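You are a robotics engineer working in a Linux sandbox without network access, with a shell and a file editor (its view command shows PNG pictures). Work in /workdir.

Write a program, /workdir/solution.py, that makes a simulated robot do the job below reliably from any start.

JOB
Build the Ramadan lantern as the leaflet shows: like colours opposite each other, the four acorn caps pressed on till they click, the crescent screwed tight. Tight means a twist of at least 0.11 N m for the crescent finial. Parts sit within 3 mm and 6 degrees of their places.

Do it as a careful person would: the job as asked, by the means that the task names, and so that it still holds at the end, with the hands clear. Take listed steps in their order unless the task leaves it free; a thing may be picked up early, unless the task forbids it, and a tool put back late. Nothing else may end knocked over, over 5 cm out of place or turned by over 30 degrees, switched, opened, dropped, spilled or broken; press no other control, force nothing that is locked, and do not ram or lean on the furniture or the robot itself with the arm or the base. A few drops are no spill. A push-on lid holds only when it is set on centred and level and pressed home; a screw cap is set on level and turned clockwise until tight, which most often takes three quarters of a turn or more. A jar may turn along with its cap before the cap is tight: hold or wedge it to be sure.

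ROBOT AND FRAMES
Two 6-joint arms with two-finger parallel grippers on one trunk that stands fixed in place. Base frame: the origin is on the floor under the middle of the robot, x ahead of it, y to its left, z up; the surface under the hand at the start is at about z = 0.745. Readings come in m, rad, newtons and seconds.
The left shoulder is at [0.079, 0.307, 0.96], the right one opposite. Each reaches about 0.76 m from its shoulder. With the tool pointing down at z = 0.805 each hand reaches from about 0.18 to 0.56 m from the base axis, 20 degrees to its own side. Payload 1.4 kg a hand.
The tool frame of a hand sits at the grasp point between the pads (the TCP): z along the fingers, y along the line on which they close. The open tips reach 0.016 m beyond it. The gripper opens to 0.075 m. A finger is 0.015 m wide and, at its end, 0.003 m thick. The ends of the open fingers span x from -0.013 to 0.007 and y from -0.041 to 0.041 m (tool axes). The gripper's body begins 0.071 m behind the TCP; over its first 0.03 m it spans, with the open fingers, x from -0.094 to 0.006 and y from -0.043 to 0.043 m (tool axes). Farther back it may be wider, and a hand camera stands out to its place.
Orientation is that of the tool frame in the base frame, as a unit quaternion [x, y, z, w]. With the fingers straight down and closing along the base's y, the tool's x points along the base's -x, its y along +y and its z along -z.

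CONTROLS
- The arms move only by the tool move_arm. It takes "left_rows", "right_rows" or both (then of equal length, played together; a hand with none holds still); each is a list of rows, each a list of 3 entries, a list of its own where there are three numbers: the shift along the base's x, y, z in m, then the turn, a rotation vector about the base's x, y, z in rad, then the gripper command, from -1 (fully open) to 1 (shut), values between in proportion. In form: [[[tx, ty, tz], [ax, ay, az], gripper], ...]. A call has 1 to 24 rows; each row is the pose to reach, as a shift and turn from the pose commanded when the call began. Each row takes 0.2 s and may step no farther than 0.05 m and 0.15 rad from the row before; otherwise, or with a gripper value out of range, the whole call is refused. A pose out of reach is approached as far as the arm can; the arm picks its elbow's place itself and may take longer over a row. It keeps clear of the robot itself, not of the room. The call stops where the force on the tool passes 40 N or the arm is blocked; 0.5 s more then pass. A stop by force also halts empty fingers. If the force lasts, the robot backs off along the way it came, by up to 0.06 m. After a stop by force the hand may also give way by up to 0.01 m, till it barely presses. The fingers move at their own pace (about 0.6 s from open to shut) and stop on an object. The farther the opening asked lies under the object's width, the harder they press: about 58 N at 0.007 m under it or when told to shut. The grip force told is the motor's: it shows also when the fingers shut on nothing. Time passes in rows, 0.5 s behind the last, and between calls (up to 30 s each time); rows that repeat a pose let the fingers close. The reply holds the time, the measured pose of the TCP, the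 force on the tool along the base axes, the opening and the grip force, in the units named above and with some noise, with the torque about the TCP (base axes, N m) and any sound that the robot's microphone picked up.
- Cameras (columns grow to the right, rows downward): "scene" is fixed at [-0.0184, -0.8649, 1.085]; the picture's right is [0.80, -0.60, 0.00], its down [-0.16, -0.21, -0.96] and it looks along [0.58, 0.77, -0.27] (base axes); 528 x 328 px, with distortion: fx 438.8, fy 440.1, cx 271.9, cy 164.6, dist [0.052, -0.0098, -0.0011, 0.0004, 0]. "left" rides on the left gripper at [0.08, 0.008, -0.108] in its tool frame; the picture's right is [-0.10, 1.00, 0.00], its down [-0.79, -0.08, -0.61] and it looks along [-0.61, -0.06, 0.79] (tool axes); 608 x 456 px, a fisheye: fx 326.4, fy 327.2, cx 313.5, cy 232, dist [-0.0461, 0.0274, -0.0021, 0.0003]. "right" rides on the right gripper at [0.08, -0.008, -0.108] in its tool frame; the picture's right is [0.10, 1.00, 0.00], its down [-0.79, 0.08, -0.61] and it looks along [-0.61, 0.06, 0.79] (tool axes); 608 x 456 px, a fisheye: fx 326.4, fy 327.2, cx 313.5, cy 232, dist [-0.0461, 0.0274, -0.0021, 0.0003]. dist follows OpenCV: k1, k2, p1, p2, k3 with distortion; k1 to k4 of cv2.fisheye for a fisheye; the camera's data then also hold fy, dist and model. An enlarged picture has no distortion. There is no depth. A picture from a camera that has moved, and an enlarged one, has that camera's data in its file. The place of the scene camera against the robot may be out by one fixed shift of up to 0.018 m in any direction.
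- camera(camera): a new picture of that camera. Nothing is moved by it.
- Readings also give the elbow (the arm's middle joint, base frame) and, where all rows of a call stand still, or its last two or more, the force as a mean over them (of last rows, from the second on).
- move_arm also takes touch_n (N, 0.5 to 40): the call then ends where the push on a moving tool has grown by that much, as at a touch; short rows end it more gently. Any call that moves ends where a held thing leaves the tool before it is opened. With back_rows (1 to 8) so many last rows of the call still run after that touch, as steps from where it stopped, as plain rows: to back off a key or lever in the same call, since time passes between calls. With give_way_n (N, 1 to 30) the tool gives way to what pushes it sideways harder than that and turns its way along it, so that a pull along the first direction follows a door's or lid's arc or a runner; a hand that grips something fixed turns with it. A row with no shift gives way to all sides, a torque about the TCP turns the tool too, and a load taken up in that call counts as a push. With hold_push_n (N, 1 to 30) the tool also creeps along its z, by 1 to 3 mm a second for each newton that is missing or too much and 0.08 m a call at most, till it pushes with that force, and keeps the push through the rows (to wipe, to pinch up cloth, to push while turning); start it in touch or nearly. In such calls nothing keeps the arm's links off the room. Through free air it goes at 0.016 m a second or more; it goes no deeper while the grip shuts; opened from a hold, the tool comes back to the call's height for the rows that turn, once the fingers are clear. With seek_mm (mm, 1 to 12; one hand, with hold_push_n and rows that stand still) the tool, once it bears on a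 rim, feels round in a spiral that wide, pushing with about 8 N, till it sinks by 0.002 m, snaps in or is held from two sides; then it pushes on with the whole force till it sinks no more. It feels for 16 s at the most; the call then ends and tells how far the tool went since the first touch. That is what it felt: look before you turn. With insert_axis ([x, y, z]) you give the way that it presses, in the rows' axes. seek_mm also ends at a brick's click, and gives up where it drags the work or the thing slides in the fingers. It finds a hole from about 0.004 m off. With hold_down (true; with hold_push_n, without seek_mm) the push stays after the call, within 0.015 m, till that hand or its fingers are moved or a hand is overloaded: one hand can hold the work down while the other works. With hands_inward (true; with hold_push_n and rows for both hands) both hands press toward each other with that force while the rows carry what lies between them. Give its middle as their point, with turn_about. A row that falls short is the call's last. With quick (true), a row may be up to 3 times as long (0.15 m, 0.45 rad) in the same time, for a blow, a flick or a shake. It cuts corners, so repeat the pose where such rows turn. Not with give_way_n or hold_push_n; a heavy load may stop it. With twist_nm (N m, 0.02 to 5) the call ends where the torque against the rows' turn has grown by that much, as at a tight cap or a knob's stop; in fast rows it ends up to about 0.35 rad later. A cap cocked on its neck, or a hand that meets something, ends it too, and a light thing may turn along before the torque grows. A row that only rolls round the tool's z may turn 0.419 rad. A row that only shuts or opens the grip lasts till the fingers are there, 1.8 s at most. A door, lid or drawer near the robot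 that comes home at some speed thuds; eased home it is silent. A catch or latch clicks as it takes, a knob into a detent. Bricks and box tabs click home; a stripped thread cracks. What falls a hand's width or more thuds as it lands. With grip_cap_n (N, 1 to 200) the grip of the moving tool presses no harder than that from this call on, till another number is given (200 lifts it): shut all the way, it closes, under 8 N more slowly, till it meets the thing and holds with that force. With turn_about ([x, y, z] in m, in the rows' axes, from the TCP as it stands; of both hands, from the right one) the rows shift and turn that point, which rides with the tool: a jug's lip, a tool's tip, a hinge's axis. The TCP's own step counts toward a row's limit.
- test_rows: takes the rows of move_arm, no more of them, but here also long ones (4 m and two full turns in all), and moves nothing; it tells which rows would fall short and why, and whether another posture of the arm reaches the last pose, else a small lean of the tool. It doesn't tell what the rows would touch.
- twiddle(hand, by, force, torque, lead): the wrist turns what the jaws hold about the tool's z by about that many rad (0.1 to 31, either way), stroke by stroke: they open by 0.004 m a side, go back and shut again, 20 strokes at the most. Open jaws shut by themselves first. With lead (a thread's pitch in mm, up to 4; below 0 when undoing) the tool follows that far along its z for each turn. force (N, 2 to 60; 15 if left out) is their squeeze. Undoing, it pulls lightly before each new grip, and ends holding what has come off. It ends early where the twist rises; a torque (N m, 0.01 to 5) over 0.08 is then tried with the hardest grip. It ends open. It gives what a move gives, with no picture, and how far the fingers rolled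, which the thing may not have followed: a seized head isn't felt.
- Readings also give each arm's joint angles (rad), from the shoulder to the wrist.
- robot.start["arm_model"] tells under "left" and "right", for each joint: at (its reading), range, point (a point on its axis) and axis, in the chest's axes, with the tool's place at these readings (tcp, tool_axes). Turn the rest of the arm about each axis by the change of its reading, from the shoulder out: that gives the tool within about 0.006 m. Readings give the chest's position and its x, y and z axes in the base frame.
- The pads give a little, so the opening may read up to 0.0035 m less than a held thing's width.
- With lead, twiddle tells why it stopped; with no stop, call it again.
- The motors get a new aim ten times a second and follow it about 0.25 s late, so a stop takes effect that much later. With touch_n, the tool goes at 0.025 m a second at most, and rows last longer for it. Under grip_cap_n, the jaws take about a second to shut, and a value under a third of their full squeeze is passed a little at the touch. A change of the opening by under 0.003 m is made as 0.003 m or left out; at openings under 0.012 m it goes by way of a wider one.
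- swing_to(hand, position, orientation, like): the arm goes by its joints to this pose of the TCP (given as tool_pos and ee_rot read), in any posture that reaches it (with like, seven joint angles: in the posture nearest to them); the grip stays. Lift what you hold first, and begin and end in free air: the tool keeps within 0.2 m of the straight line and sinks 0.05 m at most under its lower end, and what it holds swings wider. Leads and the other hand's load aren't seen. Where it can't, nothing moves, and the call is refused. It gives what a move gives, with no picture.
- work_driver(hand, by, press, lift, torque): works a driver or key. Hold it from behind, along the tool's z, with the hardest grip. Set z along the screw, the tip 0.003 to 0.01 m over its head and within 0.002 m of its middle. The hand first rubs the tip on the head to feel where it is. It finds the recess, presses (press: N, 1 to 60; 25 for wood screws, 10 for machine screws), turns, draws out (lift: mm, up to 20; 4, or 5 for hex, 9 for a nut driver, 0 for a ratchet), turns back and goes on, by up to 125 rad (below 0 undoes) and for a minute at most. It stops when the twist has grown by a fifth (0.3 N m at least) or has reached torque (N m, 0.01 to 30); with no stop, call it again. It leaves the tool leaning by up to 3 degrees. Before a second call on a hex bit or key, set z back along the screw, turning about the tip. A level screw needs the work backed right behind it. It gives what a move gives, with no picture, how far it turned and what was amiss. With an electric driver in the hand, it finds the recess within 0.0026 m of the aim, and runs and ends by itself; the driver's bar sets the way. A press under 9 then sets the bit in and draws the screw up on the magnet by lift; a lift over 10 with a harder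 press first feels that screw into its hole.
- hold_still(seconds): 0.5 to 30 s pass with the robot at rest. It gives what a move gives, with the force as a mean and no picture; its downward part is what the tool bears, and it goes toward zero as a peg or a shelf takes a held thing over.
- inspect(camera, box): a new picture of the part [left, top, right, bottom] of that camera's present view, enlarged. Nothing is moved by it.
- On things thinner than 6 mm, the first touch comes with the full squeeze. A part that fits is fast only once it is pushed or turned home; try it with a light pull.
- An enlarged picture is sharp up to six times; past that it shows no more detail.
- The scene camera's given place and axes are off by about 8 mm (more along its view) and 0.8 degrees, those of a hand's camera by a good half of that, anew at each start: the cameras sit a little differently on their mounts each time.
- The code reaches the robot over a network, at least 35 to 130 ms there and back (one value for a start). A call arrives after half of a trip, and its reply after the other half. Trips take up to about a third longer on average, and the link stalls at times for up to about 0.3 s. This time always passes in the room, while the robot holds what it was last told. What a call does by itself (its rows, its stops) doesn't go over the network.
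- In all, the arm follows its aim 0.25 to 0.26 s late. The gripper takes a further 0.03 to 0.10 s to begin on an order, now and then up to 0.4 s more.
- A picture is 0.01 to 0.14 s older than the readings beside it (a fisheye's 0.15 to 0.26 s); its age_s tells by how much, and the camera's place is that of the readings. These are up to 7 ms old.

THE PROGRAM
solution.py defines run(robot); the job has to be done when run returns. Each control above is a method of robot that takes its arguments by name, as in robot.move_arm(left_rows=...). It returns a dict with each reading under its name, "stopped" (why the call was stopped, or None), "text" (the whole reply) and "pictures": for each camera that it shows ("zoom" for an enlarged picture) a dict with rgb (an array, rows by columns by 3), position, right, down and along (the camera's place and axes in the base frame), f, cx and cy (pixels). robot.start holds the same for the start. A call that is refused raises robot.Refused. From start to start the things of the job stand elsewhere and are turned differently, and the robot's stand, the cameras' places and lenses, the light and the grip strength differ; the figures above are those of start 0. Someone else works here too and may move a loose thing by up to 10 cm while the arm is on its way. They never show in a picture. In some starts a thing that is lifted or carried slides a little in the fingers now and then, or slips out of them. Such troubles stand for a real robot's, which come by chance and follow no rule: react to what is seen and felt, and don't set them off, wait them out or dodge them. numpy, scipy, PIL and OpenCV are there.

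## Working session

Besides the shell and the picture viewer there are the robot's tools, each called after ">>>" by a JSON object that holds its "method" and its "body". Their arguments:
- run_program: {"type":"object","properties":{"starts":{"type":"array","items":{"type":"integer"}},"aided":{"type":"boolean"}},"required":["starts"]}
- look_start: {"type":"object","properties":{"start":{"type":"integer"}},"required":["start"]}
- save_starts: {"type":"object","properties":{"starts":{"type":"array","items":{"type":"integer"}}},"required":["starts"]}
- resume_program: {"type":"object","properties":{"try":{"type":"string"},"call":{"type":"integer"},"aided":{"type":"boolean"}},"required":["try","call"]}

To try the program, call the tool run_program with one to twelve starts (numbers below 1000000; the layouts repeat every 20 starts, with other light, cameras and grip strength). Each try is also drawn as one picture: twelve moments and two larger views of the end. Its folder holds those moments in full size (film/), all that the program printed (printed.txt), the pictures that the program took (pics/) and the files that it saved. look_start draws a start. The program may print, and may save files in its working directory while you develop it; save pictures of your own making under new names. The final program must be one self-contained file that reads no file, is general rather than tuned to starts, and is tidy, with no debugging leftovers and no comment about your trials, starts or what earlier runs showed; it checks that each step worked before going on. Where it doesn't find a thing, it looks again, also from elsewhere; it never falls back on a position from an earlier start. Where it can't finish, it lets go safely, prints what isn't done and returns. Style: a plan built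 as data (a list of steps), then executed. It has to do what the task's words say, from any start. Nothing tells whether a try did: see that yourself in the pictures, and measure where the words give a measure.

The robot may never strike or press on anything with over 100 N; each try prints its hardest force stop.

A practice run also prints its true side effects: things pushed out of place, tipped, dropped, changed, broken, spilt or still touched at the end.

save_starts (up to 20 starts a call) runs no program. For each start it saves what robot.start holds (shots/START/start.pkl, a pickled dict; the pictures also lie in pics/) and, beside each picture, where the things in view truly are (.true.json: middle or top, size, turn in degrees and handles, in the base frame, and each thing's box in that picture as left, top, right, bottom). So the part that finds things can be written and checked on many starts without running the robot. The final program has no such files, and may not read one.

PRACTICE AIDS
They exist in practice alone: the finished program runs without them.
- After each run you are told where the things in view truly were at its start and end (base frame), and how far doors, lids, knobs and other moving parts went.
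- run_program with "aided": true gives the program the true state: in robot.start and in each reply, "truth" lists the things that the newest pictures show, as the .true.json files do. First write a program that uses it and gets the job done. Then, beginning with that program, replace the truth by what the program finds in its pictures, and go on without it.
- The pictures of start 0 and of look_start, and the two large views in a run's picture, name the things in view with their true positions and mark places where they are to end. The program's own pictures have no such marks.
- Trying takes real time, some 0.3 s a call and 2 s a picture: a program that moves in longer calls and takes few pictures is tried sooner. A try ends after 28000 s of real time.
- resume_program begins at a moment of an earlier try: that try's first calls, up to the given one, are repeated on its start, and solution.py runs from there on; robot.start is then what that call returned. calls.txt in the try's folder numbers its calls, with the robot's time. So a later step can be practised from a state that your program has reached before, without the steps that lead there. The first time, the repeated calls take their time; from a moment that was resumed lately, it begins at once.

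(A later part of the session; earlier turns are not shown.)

View /tmp/m.png

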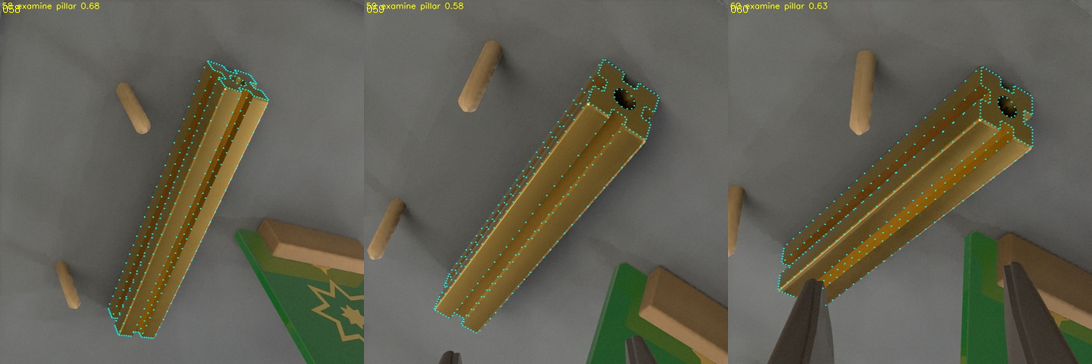

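```bash
cd /workdir && wc -l src/*
```

```text
    92 src/00_head.py
   105 src/10_kin.py
   297 src/20_shapes.py
   209 src/30_vision.py
   189 src/40_arm.py
    46 src/50_calib.py
   151 src/55_survey.py
   110 src/57_kinds.py
   137 src/60_room.py
   331 src/70_bench.py
   253 src/80_hands.py
   315 src/85_build.py
    41 src/90_plan.py
  2276 total
```

```bash
cd /workdir && cat src/00_head.py src/10_kin.py src/20_shapes.py
```

```text
"""Builds the Ramadan lantern with both arms, guided by the hand cameras.

The job is the list PLAN at the end of this file. Poses are 4 x 4 matrices in metres; the sizes of
the parts and of the gripper are written in millimetres. A part's frame has its origin in the middle
of its underside and z upward, as the part sits in the finished lantern.
"""
import itertools
from contextlib import contextmanager, suppress
from dataclasses import dataclass, field, replace
from functools import cached_property

import cv2
import numpy as np
from scipy import ndimage
from scipy.spatial import ConvexHull, cKDTree
from scipy.spatial.transform import Rotation

MM = 1e-3
DEG = np.pi / 180
TABLE_Z = 0.745
X, Y, Z = range(3)


class Trouble(Exception):
    """A step did not come out as it should."""


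# ---------------------------------------------------------------------------- geometry

def unit(vectors):
    vectors = np.asarray(vectors, float)
    return vectors / (np.linalg.norm(vectors, axis=-1, keepdims=True) + 1e-12)


def shift(x=0.0, y=0.0, z=0.0):
    """Pose(s) that only translate."""
    offset = np.stack(np.broadcast_arrays(x, y, z), -1)
    pose = np.tile(np.eye(4), offset.shape[:-1] + (1, 1))
    pose[..., :3, 3] = offset
    return pose


def turn(axis, angle):
    """Pose(s) that only rotate, about a coordinate axis."""
    angle = np.asarray(angle, float)
    i, j = (axis + 1) % 3, (axis + 2) % 3
    pose = np.tile(np.eye(4), angle.shape + (1, 1))
    pose[..., i, i] = pose[..., j, j] = np.cos(angle)
    pose[..., j, i] = np.sin(angle)
    pose[..., i, j] = -np.sin(angle)
    return pose


def inverse(pose):
    return np.linalg.inv(pose)


def apply(pose, points):
    return points @ pose[:3, :3].T + pose[:3, 3]


def nudged(pose, change):
    """The pose shifted by change[:3] and turned about its own origin by change[3:], in outer axes."""
    result = pose.copy()
    result[:3, 3] += change[:3]
    result[:3, :3] = Rotation.from_rotvec(change[3:]).as_matrix() @ pose[:3, :3]
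    return result


def difference(pose, origin):
    """The change(s) that nudge origin into pose."""
    spin = pose[..., :3, :3] @ np.swapaxes(origin[..., :3, :3], -1, -2)
    return np.concatenate([pose[..., :3, 3] - origin[..., :3, 3], Rotation.from_matrix(spin).as_rotvec()], -1)


def between(start, end, count):
    """Evenly spaced poses on the straight way from start (left out) to end."""
    change = difference(end, start)
    return np.array([nudged(start, change * i / count) for i in range(1, count + 1)])


def tool_frame(heading, tilt=0.0, lean=0.0):
    """Tool orientation(s): fingers down, tilted toward the heading; the camera is on the side opposite to it."""
    return turn(Z, heading) @ turn(X, lean) @ turn(Y, np.pi - np.asarray(tilt))


def yaw_of(pose):
    return np.arctan2(pose[1, 0], pose[0, 0])


def wrapped(angle, period=2 * np.pi):
    return (angle + period / 2) % period - period / 2
# ---------------------------------------------------------------------------- kinematics

SHOULDER_X, SHOULDER_Y, SHOULDER_Z = 0.06, 0.3, 0.96
JOINT_AXES = (Z, Y, Y, Y, X, Z)
LINKS = ((0.02, 0, 0), (0, 0, 0.264), (-0.06, 0, 0.245), (0, 0, 0.074), (0, 0, 0), (0.044, 0, 0.1663))
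JOINT_LOW = np.array([-1.9, -1.536, 0.035, -1.536, -1.536, -2.06])
JOINT_HIGH = np.array([1.9, 2.06, 3.05, 1.536, 1.536, 2.06])
JOINT_MIDDLE = np.array([0.0, 0.5, 1.5, 1.0, 0.0, 0.0])
JOINT_STIFFNESS = np.array([80.0, 80.0, 80.0, 10.0, 10.0, 10.0])
LINK_MASSES = ((1, 1.25, (0, 0, 0.132)), (2, 0.9, (-0.05, 0, 0.125)), (3, 0.45, (0, 0, 0.055)),
               (4, 0.35, (0, 0, 0.005)), (5, 0.46, (0.012, 0, 0.099)))


def joint_frames(joints):
    """The frames behind each of the six joints, and the tool's, relative to the shoulder."""
    frames, pose = [], np.eye(4)
    for index, (axis, link) in enumerate(zip(JOINT_AXES, LINKS)):
        frames.append(pose @ turn(axis, joints[..., index]))
        pose = frames[-1] @ shift(*link)
    return frames + [pose]


def solve_joints(tool):
    """Joint angles for tool pose(s) relative to the shoulder; NaN where the arm is too short."""
    wrist = (tool @ shift(*-np.array(LINKS[5])))[..., :3, 3]
    swing = np.arctan2(wrist[..., 1], wrist[..., 0])
    local = turn(Z, -swing) @ tool
    pitch = np.arctan2(local[..., 0, 2], local[..., 2, 2]) % (2 * np.pi)
    out = np.hypot(wrist[..., 0], wrist[..., 1]) - LINKS[0][0] - LINKS[3][2] * np.sin(pitch)
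    up = wrist[..., 2] - LINKS[3][2] * np.cos(pitch)
    upper, fore = LINKS[1][2], np.linalg.norm(LINKS[2])
    cosine = (out ** 2 + up ** 2 - upper ** 2 - fore ** 2) / (2 * upper * fore)
    bend = np.arccos(np.where(np.abs(cosine) < 1, cosine, np.nan))
    lift = np.arctan2(out, up) - np.arctan2(fore * np.sin(bend), upper + fore * np.cos(bend))
    elbow = bend - np.arctan2(LINKS[2][0], LINKS[2][2])
    return np.stack([swing, lift, elbow, pitch - lift - elbow, -np.arcsin(local[..., 1, 2].clip(-1, 1)),
                     np.arctan2(local[..., 1, 0], local[..., 1, 1])], -1)


def joint_room(joints):
    """How far (rad) postures are from a joint limit or a stretched elbow; negative if out of reach."""
    room = np.minimum(joints - JOINT_LOW, JOINT_HIGH - joints).min(-1)
    return np.nan_to_num(np.minimum(room, 0.5 * (joints[..., 2] - 0.55)), nan=-1.0)


def gravity_torques(joints):
    frames = joint_frames(joints)
    torques = np.zeros(joints.shape)
    for link, mass, centre in LINK_MASSES:
        place = (frames[link] @ shift(*centre))[..., :3, 3]
        for j in range(link + 1):
            lever, axis = place - frames[j][..., :3, 3], frames[j][..., :3, JOINT_AXES[j]]
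            torques[..., j] += 9.81 * mass * (axis[..., 0] * lever[..., 1] - axis[..., 1] * lever[..., 0])
    return torques


def strain_for(joints, force, point):
    """How far the commands have to pass the joints for a point of the tool to push with that force."""
    *frames, tool = joint_frames(joints)
    place = (tool @ shift(*point))[..., :3, 3]
    levers = [np.cross(frame[..., :3, axis], place - frame[..., :3, 3]) for frame, axis in zip(frames, JOINT_AXES)]
    return np.stack([(lever * force).sum(-1) for lever in levers], -1) / JOINT_STIFFNESS


class ArmModel:
    """Where the tool and its camera truly are, given the motors' readings.

    The rows of `errors` are the joints' zero offsets, gain errors, play and sag under torque, the
    misplacement of the arm's stand and that of the camera on the hand.
    """
    USUAL = 1e-3 * np.array([[0, 0, 0, 0, 0, 0], [0, -5.7, -5.3, -3.6, 3.8, -0.3], [3.0, 2.4, 3.3, 1.0, 4.9, 2.8],
                             [0, 1.0, 0.7, 4.0, -2.2, 0], [0, 0, 0, 0, 0, 0], [0, 0, 0, 0, 0, 0]])
    SPREAD = 1e-3 * np.array([[35, 35, 35, 35, 35, 35], [1.5, 2.5, 3, 2, 2, 0.7], [0.5, 2, 2, 1, 0.8, 0.7],
                              [0.5, 0.8, 0.8, 2.4, 1.8, 1.7], [25, 25, 2.5, 8, 6, 40], [3.6, 3.6, 4.2, 5.5, 5.5, 5.5]])
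    PLAY_TORQUE = 0.17

    def __init__(self, shoulder, nominal_mount, errors=USUAL):
        self.shoulder, self.nominal_mount, self.errors = shoulder, nominal_mount, errors
        self.stand = nudged(shoulder, errors[4])
        self.mount = nudged(nominal_mount, errors[5])

    def with_errors(self, errors):
        return ArmModel(self.shoulder, self.nominal_mount, errors)

    def joint_errors(self, joints, strain=0.0):
        offset, gain, play, sag = self.errors[:4]
        torque = gravity_torques(joints) + JOINT_STIFFNESS * strain
        return offset + gain * (joints - JOINT_MIDDLE) - play * np.tanh(torque / self.PLAY_TORQUE) - sag * torque

    def tool(self, joints, strain=0.0):
        """The true tool pose; strain is the commanded joint angles less the measured ones."""
        return self.stand @ joint_frames(joints + self.joint_errors(joints, strain))[-1]

    def frames(self, joints):
        """Roughly where the frames behind the joints and that of the tool are."""
        return self.stand @ np.array(joint_frames(joints + self.errors[0]))

    def joints(self, tool):
        """The readings at which the tool truly has the given pose(s)."""
        true = solve_joints(inverse(self.stand) @ tool)
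        return true - self.joint_errors(true - self.errors[0])

    def room(self, tool):
        """Roughly how much room the joints have at the given pose(s) of the tool."""
        return joint_room(solve_joints(inverse(self.stand) @ tool) - self.errors[0])
# ---------------------------------------------------------------------------- shapes

class Shape:
    """A rigid thing as the cameras see it (creases and round outlines) and as it takes up room (convex blocks)."""

    def __init__(self, spacing=2.0):
        self.spacing = spacing
        self.creases = np.zeros((0, 12))   # point, direction, the normals of the two faces
        self.rounds = np.zeros((0, 6))     # centre of a circle about z, radius, the surface normal (outward, up)
        self.blocks = []                   # the face planes and the corners of each block

    def dots(self, start, end):
        """Points along an edge. They lie sparser on a long one, lest it outweigh the short ones."""
        length = np.linalg.norm(end - start)
        count = max(1, round(min(2 * length, 4.5 * np.sqrt(length)) / self.spacing))
        return start + np.outer((np.arange(count) + 0.5) / count, end - start)

    def crease(self, start, end, normal, other):
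        start, end = np.array(start, float), np.array(end, float)
        points = self.dots(start, end)
        rest = np.tile(np.r_[unit(end - start), unit(normal), unit(other)], (len(points), 1))
        self.creases = np.vstack([self.creases, np.c_[points * MM, rest]])
        return self

    def outline(self, polygon, z, up=1):
        """A closed line drawn on a level face."""
        for a, b in zip(polygon, np.roll(polygon, -1, 0)):
            self.crease([*a, z], [*b, z], [0, 0, up], [0, 0, up])
        return self

    def circle(self, radius, z, up=1, centre=(0, 0), rim=False):
        """A circle on a level face; a rim is also seen from the side."""
        count = max(12, int(2 * np.pi * radius / self.spacing))
        angle = np.arange(count) * 2 * np.pi / count
        out = np.c_[np.cos(angle), np.sin(angle), 0 * angle]
        face = np.tile([0.0, 0.0, up], (count, 1))
        rows = np.c_[(radius * out + [*centre, z]) * MM, np.cross([0, 0, 1], out), out if rim else face, face]
        self.creases = np.vstack([self.creases, rows])
        return self

    def block(self, points):
        points = np.array(points, float) * MM
        hull = ConvexHull(points)
        self.blocks.append((np.unique(hull.equations.round(7), axis=0), points[hull.vertices]))
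        return self

    def slab(self, polygon, low, high):
        return self.block([[*point, z] for point in polygon for z in (low, high)])

    def prism(self, polygon, low, high, convex=True):
        """An upright prism over a polygon that runs counterclockwise."""
        polygon = np.array(polygon, float)
        following = np.roll(polygon, -1, 0)
        sides = unit([[dy, -dx, 0] for dx, dy in following - polygon])
        for i, (a, b) in enumerate(zip(polygon, following)):
            self.crease([*a, high], [*b, high], sides[i], [0, 0, 1])
            self.crease([*a, low], [*b, low], sides[i], [0, 0, -1])
            if sides[i] @ sides[i - 1] < 0.85:
                self.crease([*a, low], [*a, high], sides[i], sides[i - 1])
        return self.slab(polygon, low, high) if convex else self

    def turned(self, profile, centre=(0, 0)):
        """A convex body of revolution; the profile lists (radius, z) from the bottom up."""
        profile = np.array(profile, float)
        for a, b in zip(profile, profile[1:]):
            along = unit(b - a)
            for radius, z in self.dots(a, b):
                row = [centre[0] * MM, centre[1] * MM, z * MM, radius * MM, along[1], -along[0]]
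                self.rounds = np.vstack([self.rounds, row])
        return self.block([[*point, z] for radius, z in profile for point in ring(radius, 12) + centre])

    def domed(self, radius, low, high, power):
        """The smooth top of a body of revolution, between two heights; it is the more pointed the lower the power."""
        angles = np.linspace(0, np.pi / 2, 25)
        profile = np.c_[radius * np.cos(angles) ** (2 / power), low + (high - low) * np.sin(angles) ** (2 / power)]
        middles, along = (profile[1:] + profile[:-1]) / 2 * MM, unit(np.diff(profile, axis=0))
        self.rounds = np.vstack([self.rounds, np.c_[0 * middles, middles[:, ::-1], along[:, 1], -along[:, 0]]])
        return self.block([[*point, z] for radius, z in profile[::6] for point in ring(radius, 12)])

    def add(self, other, pose=np.eye(4)):
        """Takes in another shape; its round parts have to stay upright."""
        creases = other.creases.reshape(-1, 4, 3) @ pose[:3, :3].T
        creases[:, 0] += pose[:3, 3]
        self.creases = np.vstack([self.creases, creases.reshape(-1, 12)])
        self.rounds = np.vstack([self.rounds, np.c_[apply(pose, other.rounds[:, :3]), other.rounds[:, 3:]]])
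        self.blocks += [(planes @ inverse(pose), apply(pose, corners)) for planes, corners in other.blocks]
        return self

    @property
    def corners(self):
        return np.vstack([corners for _, corners in self.blocks])

    def distance(self, points):
        """A lower bound of each point's distance from the shape; negative inside."""
        return np.min([(points @ planes[:, :3].T + planes[:, 3]).max(-1) for planes, _ in self.blocks], axis=0)

    def hides(self, points, eye):
        """Which of the points the shape hides from the eye."""
        hidden = np.zeros(len(points), bool)
        for planes, _ in self.blocks:
            height = points @ planes[:, :3].T + planes[:, 3] + 0.3 * MM
            climb = (eye - points) @ planes[:, :3].T
            crossing = -height / np.where(climb == 0, 1e-12, climb)
            hidden |= np.where(climb < 0, crossing, 0).max(1).clip(0) < np.where(climb >= 0, crossing, 1).min(1).clip(max=1)
        return hidden

    def edges(self, eye):
        """What an eye sees of the edges: rows of point, direction, outward normal and whether on the outline."""
        rows = self.creases
        view = unit(eye - rows[:, :3])
        first, second = (view * rows[:, 6:9]).sum(1), (view * rows[:, 9:12]).sum(1)
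        seen = np.maximum(first, second) > np.where(first == second, 0.15, 0)
        found = [np.c_[rows[:, :6], rows[:, 6:9] + rows[:, 9:12], first * second < 0][seen]]
        rows = self.rounds
        view = eye - rows[:, :3]
        cosine = (rows[:, 3] * rows[:, 4] - view[:, 2] * rows[:, 5]) / (np.hypot(*view[:, :2].T) * rows[:, 4] + 1e-12)
        grazed = np.abs(cosine) < 0.97
        rows, view, cosine = rows[grazed], view[grazed], cosine[grazed]
        for side in (1, -1):
            angle = np.arctan2(view[:, 1], view[:, 0]) + side * np.arccos(cosine)
            out = np.c_[np.cos(angle), np.sin(angle), 0 * angle]
            points, normals = rows[:, :3] + rows[:, 3:4] * out, rows[:, 4:5] * out + rows[:, 5:6] * [0, 0, 1]
            found.append(np.c_[points, unit(np.cross(normals, eye - points)), normals, np.ones(len(rows))])
        found = np.vstack(found)
        return found[~self.hides(found[:, :3], eye)]

    @cached_property
    def skin(self):
        """Points spread over the surface, a few millimetres apart."""
        low, high = self.corners.min(0), self.corners.max(0)
        step = max(2.5 * MM, (high - low).max() / 35)
        axes = [np.linspace(a, b, int((b - a) / step) + 2) for a, b in zip(low, high)]
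        grid = np.stack(np.meshgrid(*axes), -1).reshape(-1, 3)
        found = [self.corners, self.creases[:, :3]]
        for planes, _ in self.blocks:
            heights = grid @ planes[:, :3].T + planes[:, 3]
            near = np.abs(heights.max(1)) < 0.6 * step
            points = grid[near] - heights[near].max(1)[:, None] * planes[heights[near].argmax(1), :3]
            found.append(points[(points @ planes[:, :3].T + planes[:, 3]).max(1) < 0.1 * MM])
        points = np.vstack(found)
        return points[np.unique((points / (2.5 * MM)).round(), axis=0, return_index=True)[1]]


def square(half, centre=(0, 0)):
    return half * np.array([[1, 1], [-1, 1], [-1, -1], [1, -1]]) + centre


def rectangle(x0, x1, y0, y1):
    return np.array([[x1, y1], [x0, y1], [x0, y0], [x1, y0]], float)


def ring(radius, count):
    angle = np.arange(count) * 2 * np.pi / count
    return radius * np.c_[np.cos(angle), np.sin(angle)]


def quarter_turns(points):
    """The plane points and their copies a quarter, a half and three quarters of a turn on."""
    return [np.array(points, float) @ turn(Z, k * np.pi / 2)[:2, :2].T for k in range(4)]


ROD_OFFSET = 40.0
ROD_TIP = 119.0
BASE_TOP = 17.0


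def base_shape():
    shape = Shape(2.5).prism(square(61.4), 4, 11).prism(square(56), 11, BASE_TOP).circle(20.5, BASE_TOP)
    for centre in square(ROD_OFFSET):
        shape.outline(square(8.25, centre), BASE_TOP)
        shape.turned([(2.4, BASE_TOP), (2.4, 115), (0.7, ROD_TIP)], centre).circle(0.7, ROD_TIP, centre=centre, rim=True)
    return shape


def holder_shape():
    shape = Shape().turned([(19.95, 0.8), (19.95, 18)]).slab(ring(19, 12), 0, 1)
    return shape.circle(19.95, 18, rim=True).circle(19.95, 0.8, -1, rim=True).circle(16.3, 18)


def candle_shape():
    shape = Shape().turned([(15, 3), (15, 46)]).turned([(2, 46), (4.6, 53), (0.4, 62.5)]).slab(ring(14.5, 12), 0, 3)
    return shape.circle(14.9, 46, rim=True).circle(15, 3, -1, rim=True)


def pillar_shape(half=7.8, groove=2.0, core=5.1):
    section = np.vstack(quarter_turns([(half, -groove), (core, -groove), (core, groove), (half, groove), (half, half)]))
    shape = Shape(1.8).prism(section, 0, 95, convex=False).slab(square(core), 0, 95)
    for post in quarter_turns(rectangle(groove, half, groove, half)):
        shape.slab(post, 0, 95)
    for end, up in ((0, -1), (95, 1)):
        shape.circle(2.7, end, up)
    return shape


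def pane_shape(half=34.2, height=88.4, cut=1.8):
    face = [(half, cut), (half, height - cut), (half - cut, height), (cut - half, height),
            (-half, height - cut), (-half, cut), (cut - half, 0), (half - cut, 0)]
    star = ring(1, 16) * np.tile([21.3, 12.8], 8)[:, None] + (0, height / 2)
    flat = Shape(2.5).prism(face, -1.5, 1.5).outline(star, 1.6).outline(star, -1.6, -1)
    return Shape().add(flat, turn(X, np.pi / 2))


def top_shape(half=53.8, thick=3.0, collar=27.9, mouth=25.4):
    shape = Shape(2.5).prism(square(half), 0, thick, convex=False).prism(square(collar), thick, 16, convex=False)
    shape.outline(square(mouth), 16)
    for side in quarter_turns(rectangle(mouth, half, -half, half)):
        shape.slab(side, 0, thick)
    for wall in quarter_turns(rectangle(mouth, collar, -collar, collar)):
        shape.slab(wall, 0, 16)
    shape.spacing = 1.0
    for centre in square(ROD_OFFSET):
        shape.circle(3, thick, centre=centre).circle(3, 0, -1, centre)
    return shape


def cap_shape():
    shape = Shape(1.5).turned([(7.05, 0), (7.42, 2.8), (7.42, 10.5)]).domed(7.42, 10.5, 19.45, 1.85)
    shape.spacing = 1.0
    return shape.circle(7.05, 0, -1, rim=True).circle(3.7, 0, -1)


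def dome_shape():
    shape = Shape().prism(square(24.75), 0.5, 9).prism(square(29), 9, 11)
    shape.turned([(19.5, 11), (23.4, 15.5), (26.2, 21.5), (26.2, 27.5), (24.6, 33.5), (22.1, 39.5), (18.4, 45.5), (9.6, 54.5)])
    shape.turned([(9.6, 54.5), (7.5, 59), (7.5, 65.4)]).slab(square(24), 0, 1)
    shape.spacing = 0.8
    return shape.circle(7.5, 65.4, rim=True).turned([(2.5, 65.4), (2.5, 72.3), (1.8, 73.2)]).circle(1.8, 73.2, rim=True)


def crescent_shape(middle=32.0, outer=15.0, bite=36.5, inner=11.5, thick=2.5):
    shape = Shape(1.2).turned([(8.45, 0), (8.45, 10.5), (3.05, 18.4)])
    shape.circle(8.45, 0, -1, rim=True).circle(8.45, 10.5, rim=True).circle(3.9, 0, -1)
    apart = bite - middle
    rise = (outer ** 2 - inner ** 2 + apart ** 2) / (2 * apart)
    horn = np.sqrt(outer ** 2 - rise ** 2)
    back, hollow = [np.c_[radius * np.sin(angles), centre - radius * np.cos(angles)] for radius, centre, angles in (
        (outer, middle, np.linspace(-1, 1, 25) * np.arctan2(horn, -rise)),
        (inner, bite, np.linspace(-1, 1, 25) * np.arctan2(horn, apart - rise)))]
    moon = Shape(2.0).prism(np.vstack([back, hollow[-2:0:-1]]), -thick, thick, convex=False)
    for i in range(0, 24, 3):
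        moon.slab(np.vstack([back[i:i + 4], hollow[[i, i + 3]]]), -thick, thick)
    return shape.add(moon, turn(X, np.pi / 2))


def tray_shape(half_x, half_y):
    """The rim of a tray."""
    shape = Shape()
    for sign in (1, -1):
        shape.slab(sign * rectangle(half_x - 9, half_x, -half_y, half_y), 0, 11)
        shape.slab(sign * rectangle(-half_x, half_x, half_y - 9, half_y), 0, 11)
    return shape


def leaflet_shape(half=210.0, height=297.0, lean=28.0):
    """The leaflet leans back from its lower edge, which runs along y."""
    return Shape(8).add(Shape(8).prism(rectangle(0, 3, -half, half), 0, height), turn(Y, lean * DEG))


RACK = Shape().slab(rectangle(-26, 26, 2, 14), 0, 16).slab(rectangle(-26, 26, -14, -2), 0, 16)
LEAFLET_PROP = Shape().block([(x, y, z) for x, z in ((-8, 0), (190, 0), (135, 270)) for y in (-220, 220)])


FULL_GAP = 75 * MM
FINGER_SECTIONS = ((16, -6, 3), (-2, -22, 6), (-24, -42, 11), (-42, -62, 19), (-54, -94, 22), (-63, -94, 22))


def finger_shape(side):
    """One finger with its pad at y = 0, from the sections (z, far edge in x, thickness)."""
    shape = Shape()
    for low, high in ((0, 3), (2, 4), (3, 6)):
        shape.block([(x, side * y, z) for z, far, thick in FINGER_SECTIONS[low:high] for x in (6, far) for y in (0, thick)])
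    return shape


def palm_shape():
    """The finger rail, the motor, the wrist and the camera on its bracket."""
    shape = Shape().slab(rectangle(-94, 6, -43, 43), -88, -63).slab(ring(33, 12) + (-44, 0), -200, -88)
    shape.slab(rectangle(-20, 75, -25, 25), -135, -108)
    return shape.slab(rectangle(60, 112, -30, 30), -145, -93)


FINGERS = {side: finger_shape(side) for side in (1, -1)}
PALM = palm_shape()


def fingers_shape(gap):
    shape = Shape()
    for side, finger in FINGERS.items():
        shape.add(finger, shift(y=side * gap / 2))
    return shape


def gripper_shape(gap, camera=True):
    shape = fingers_shape(gap).add(PALM)
    if not camera:
        del shape.blocks[-2:]
    return shape
```

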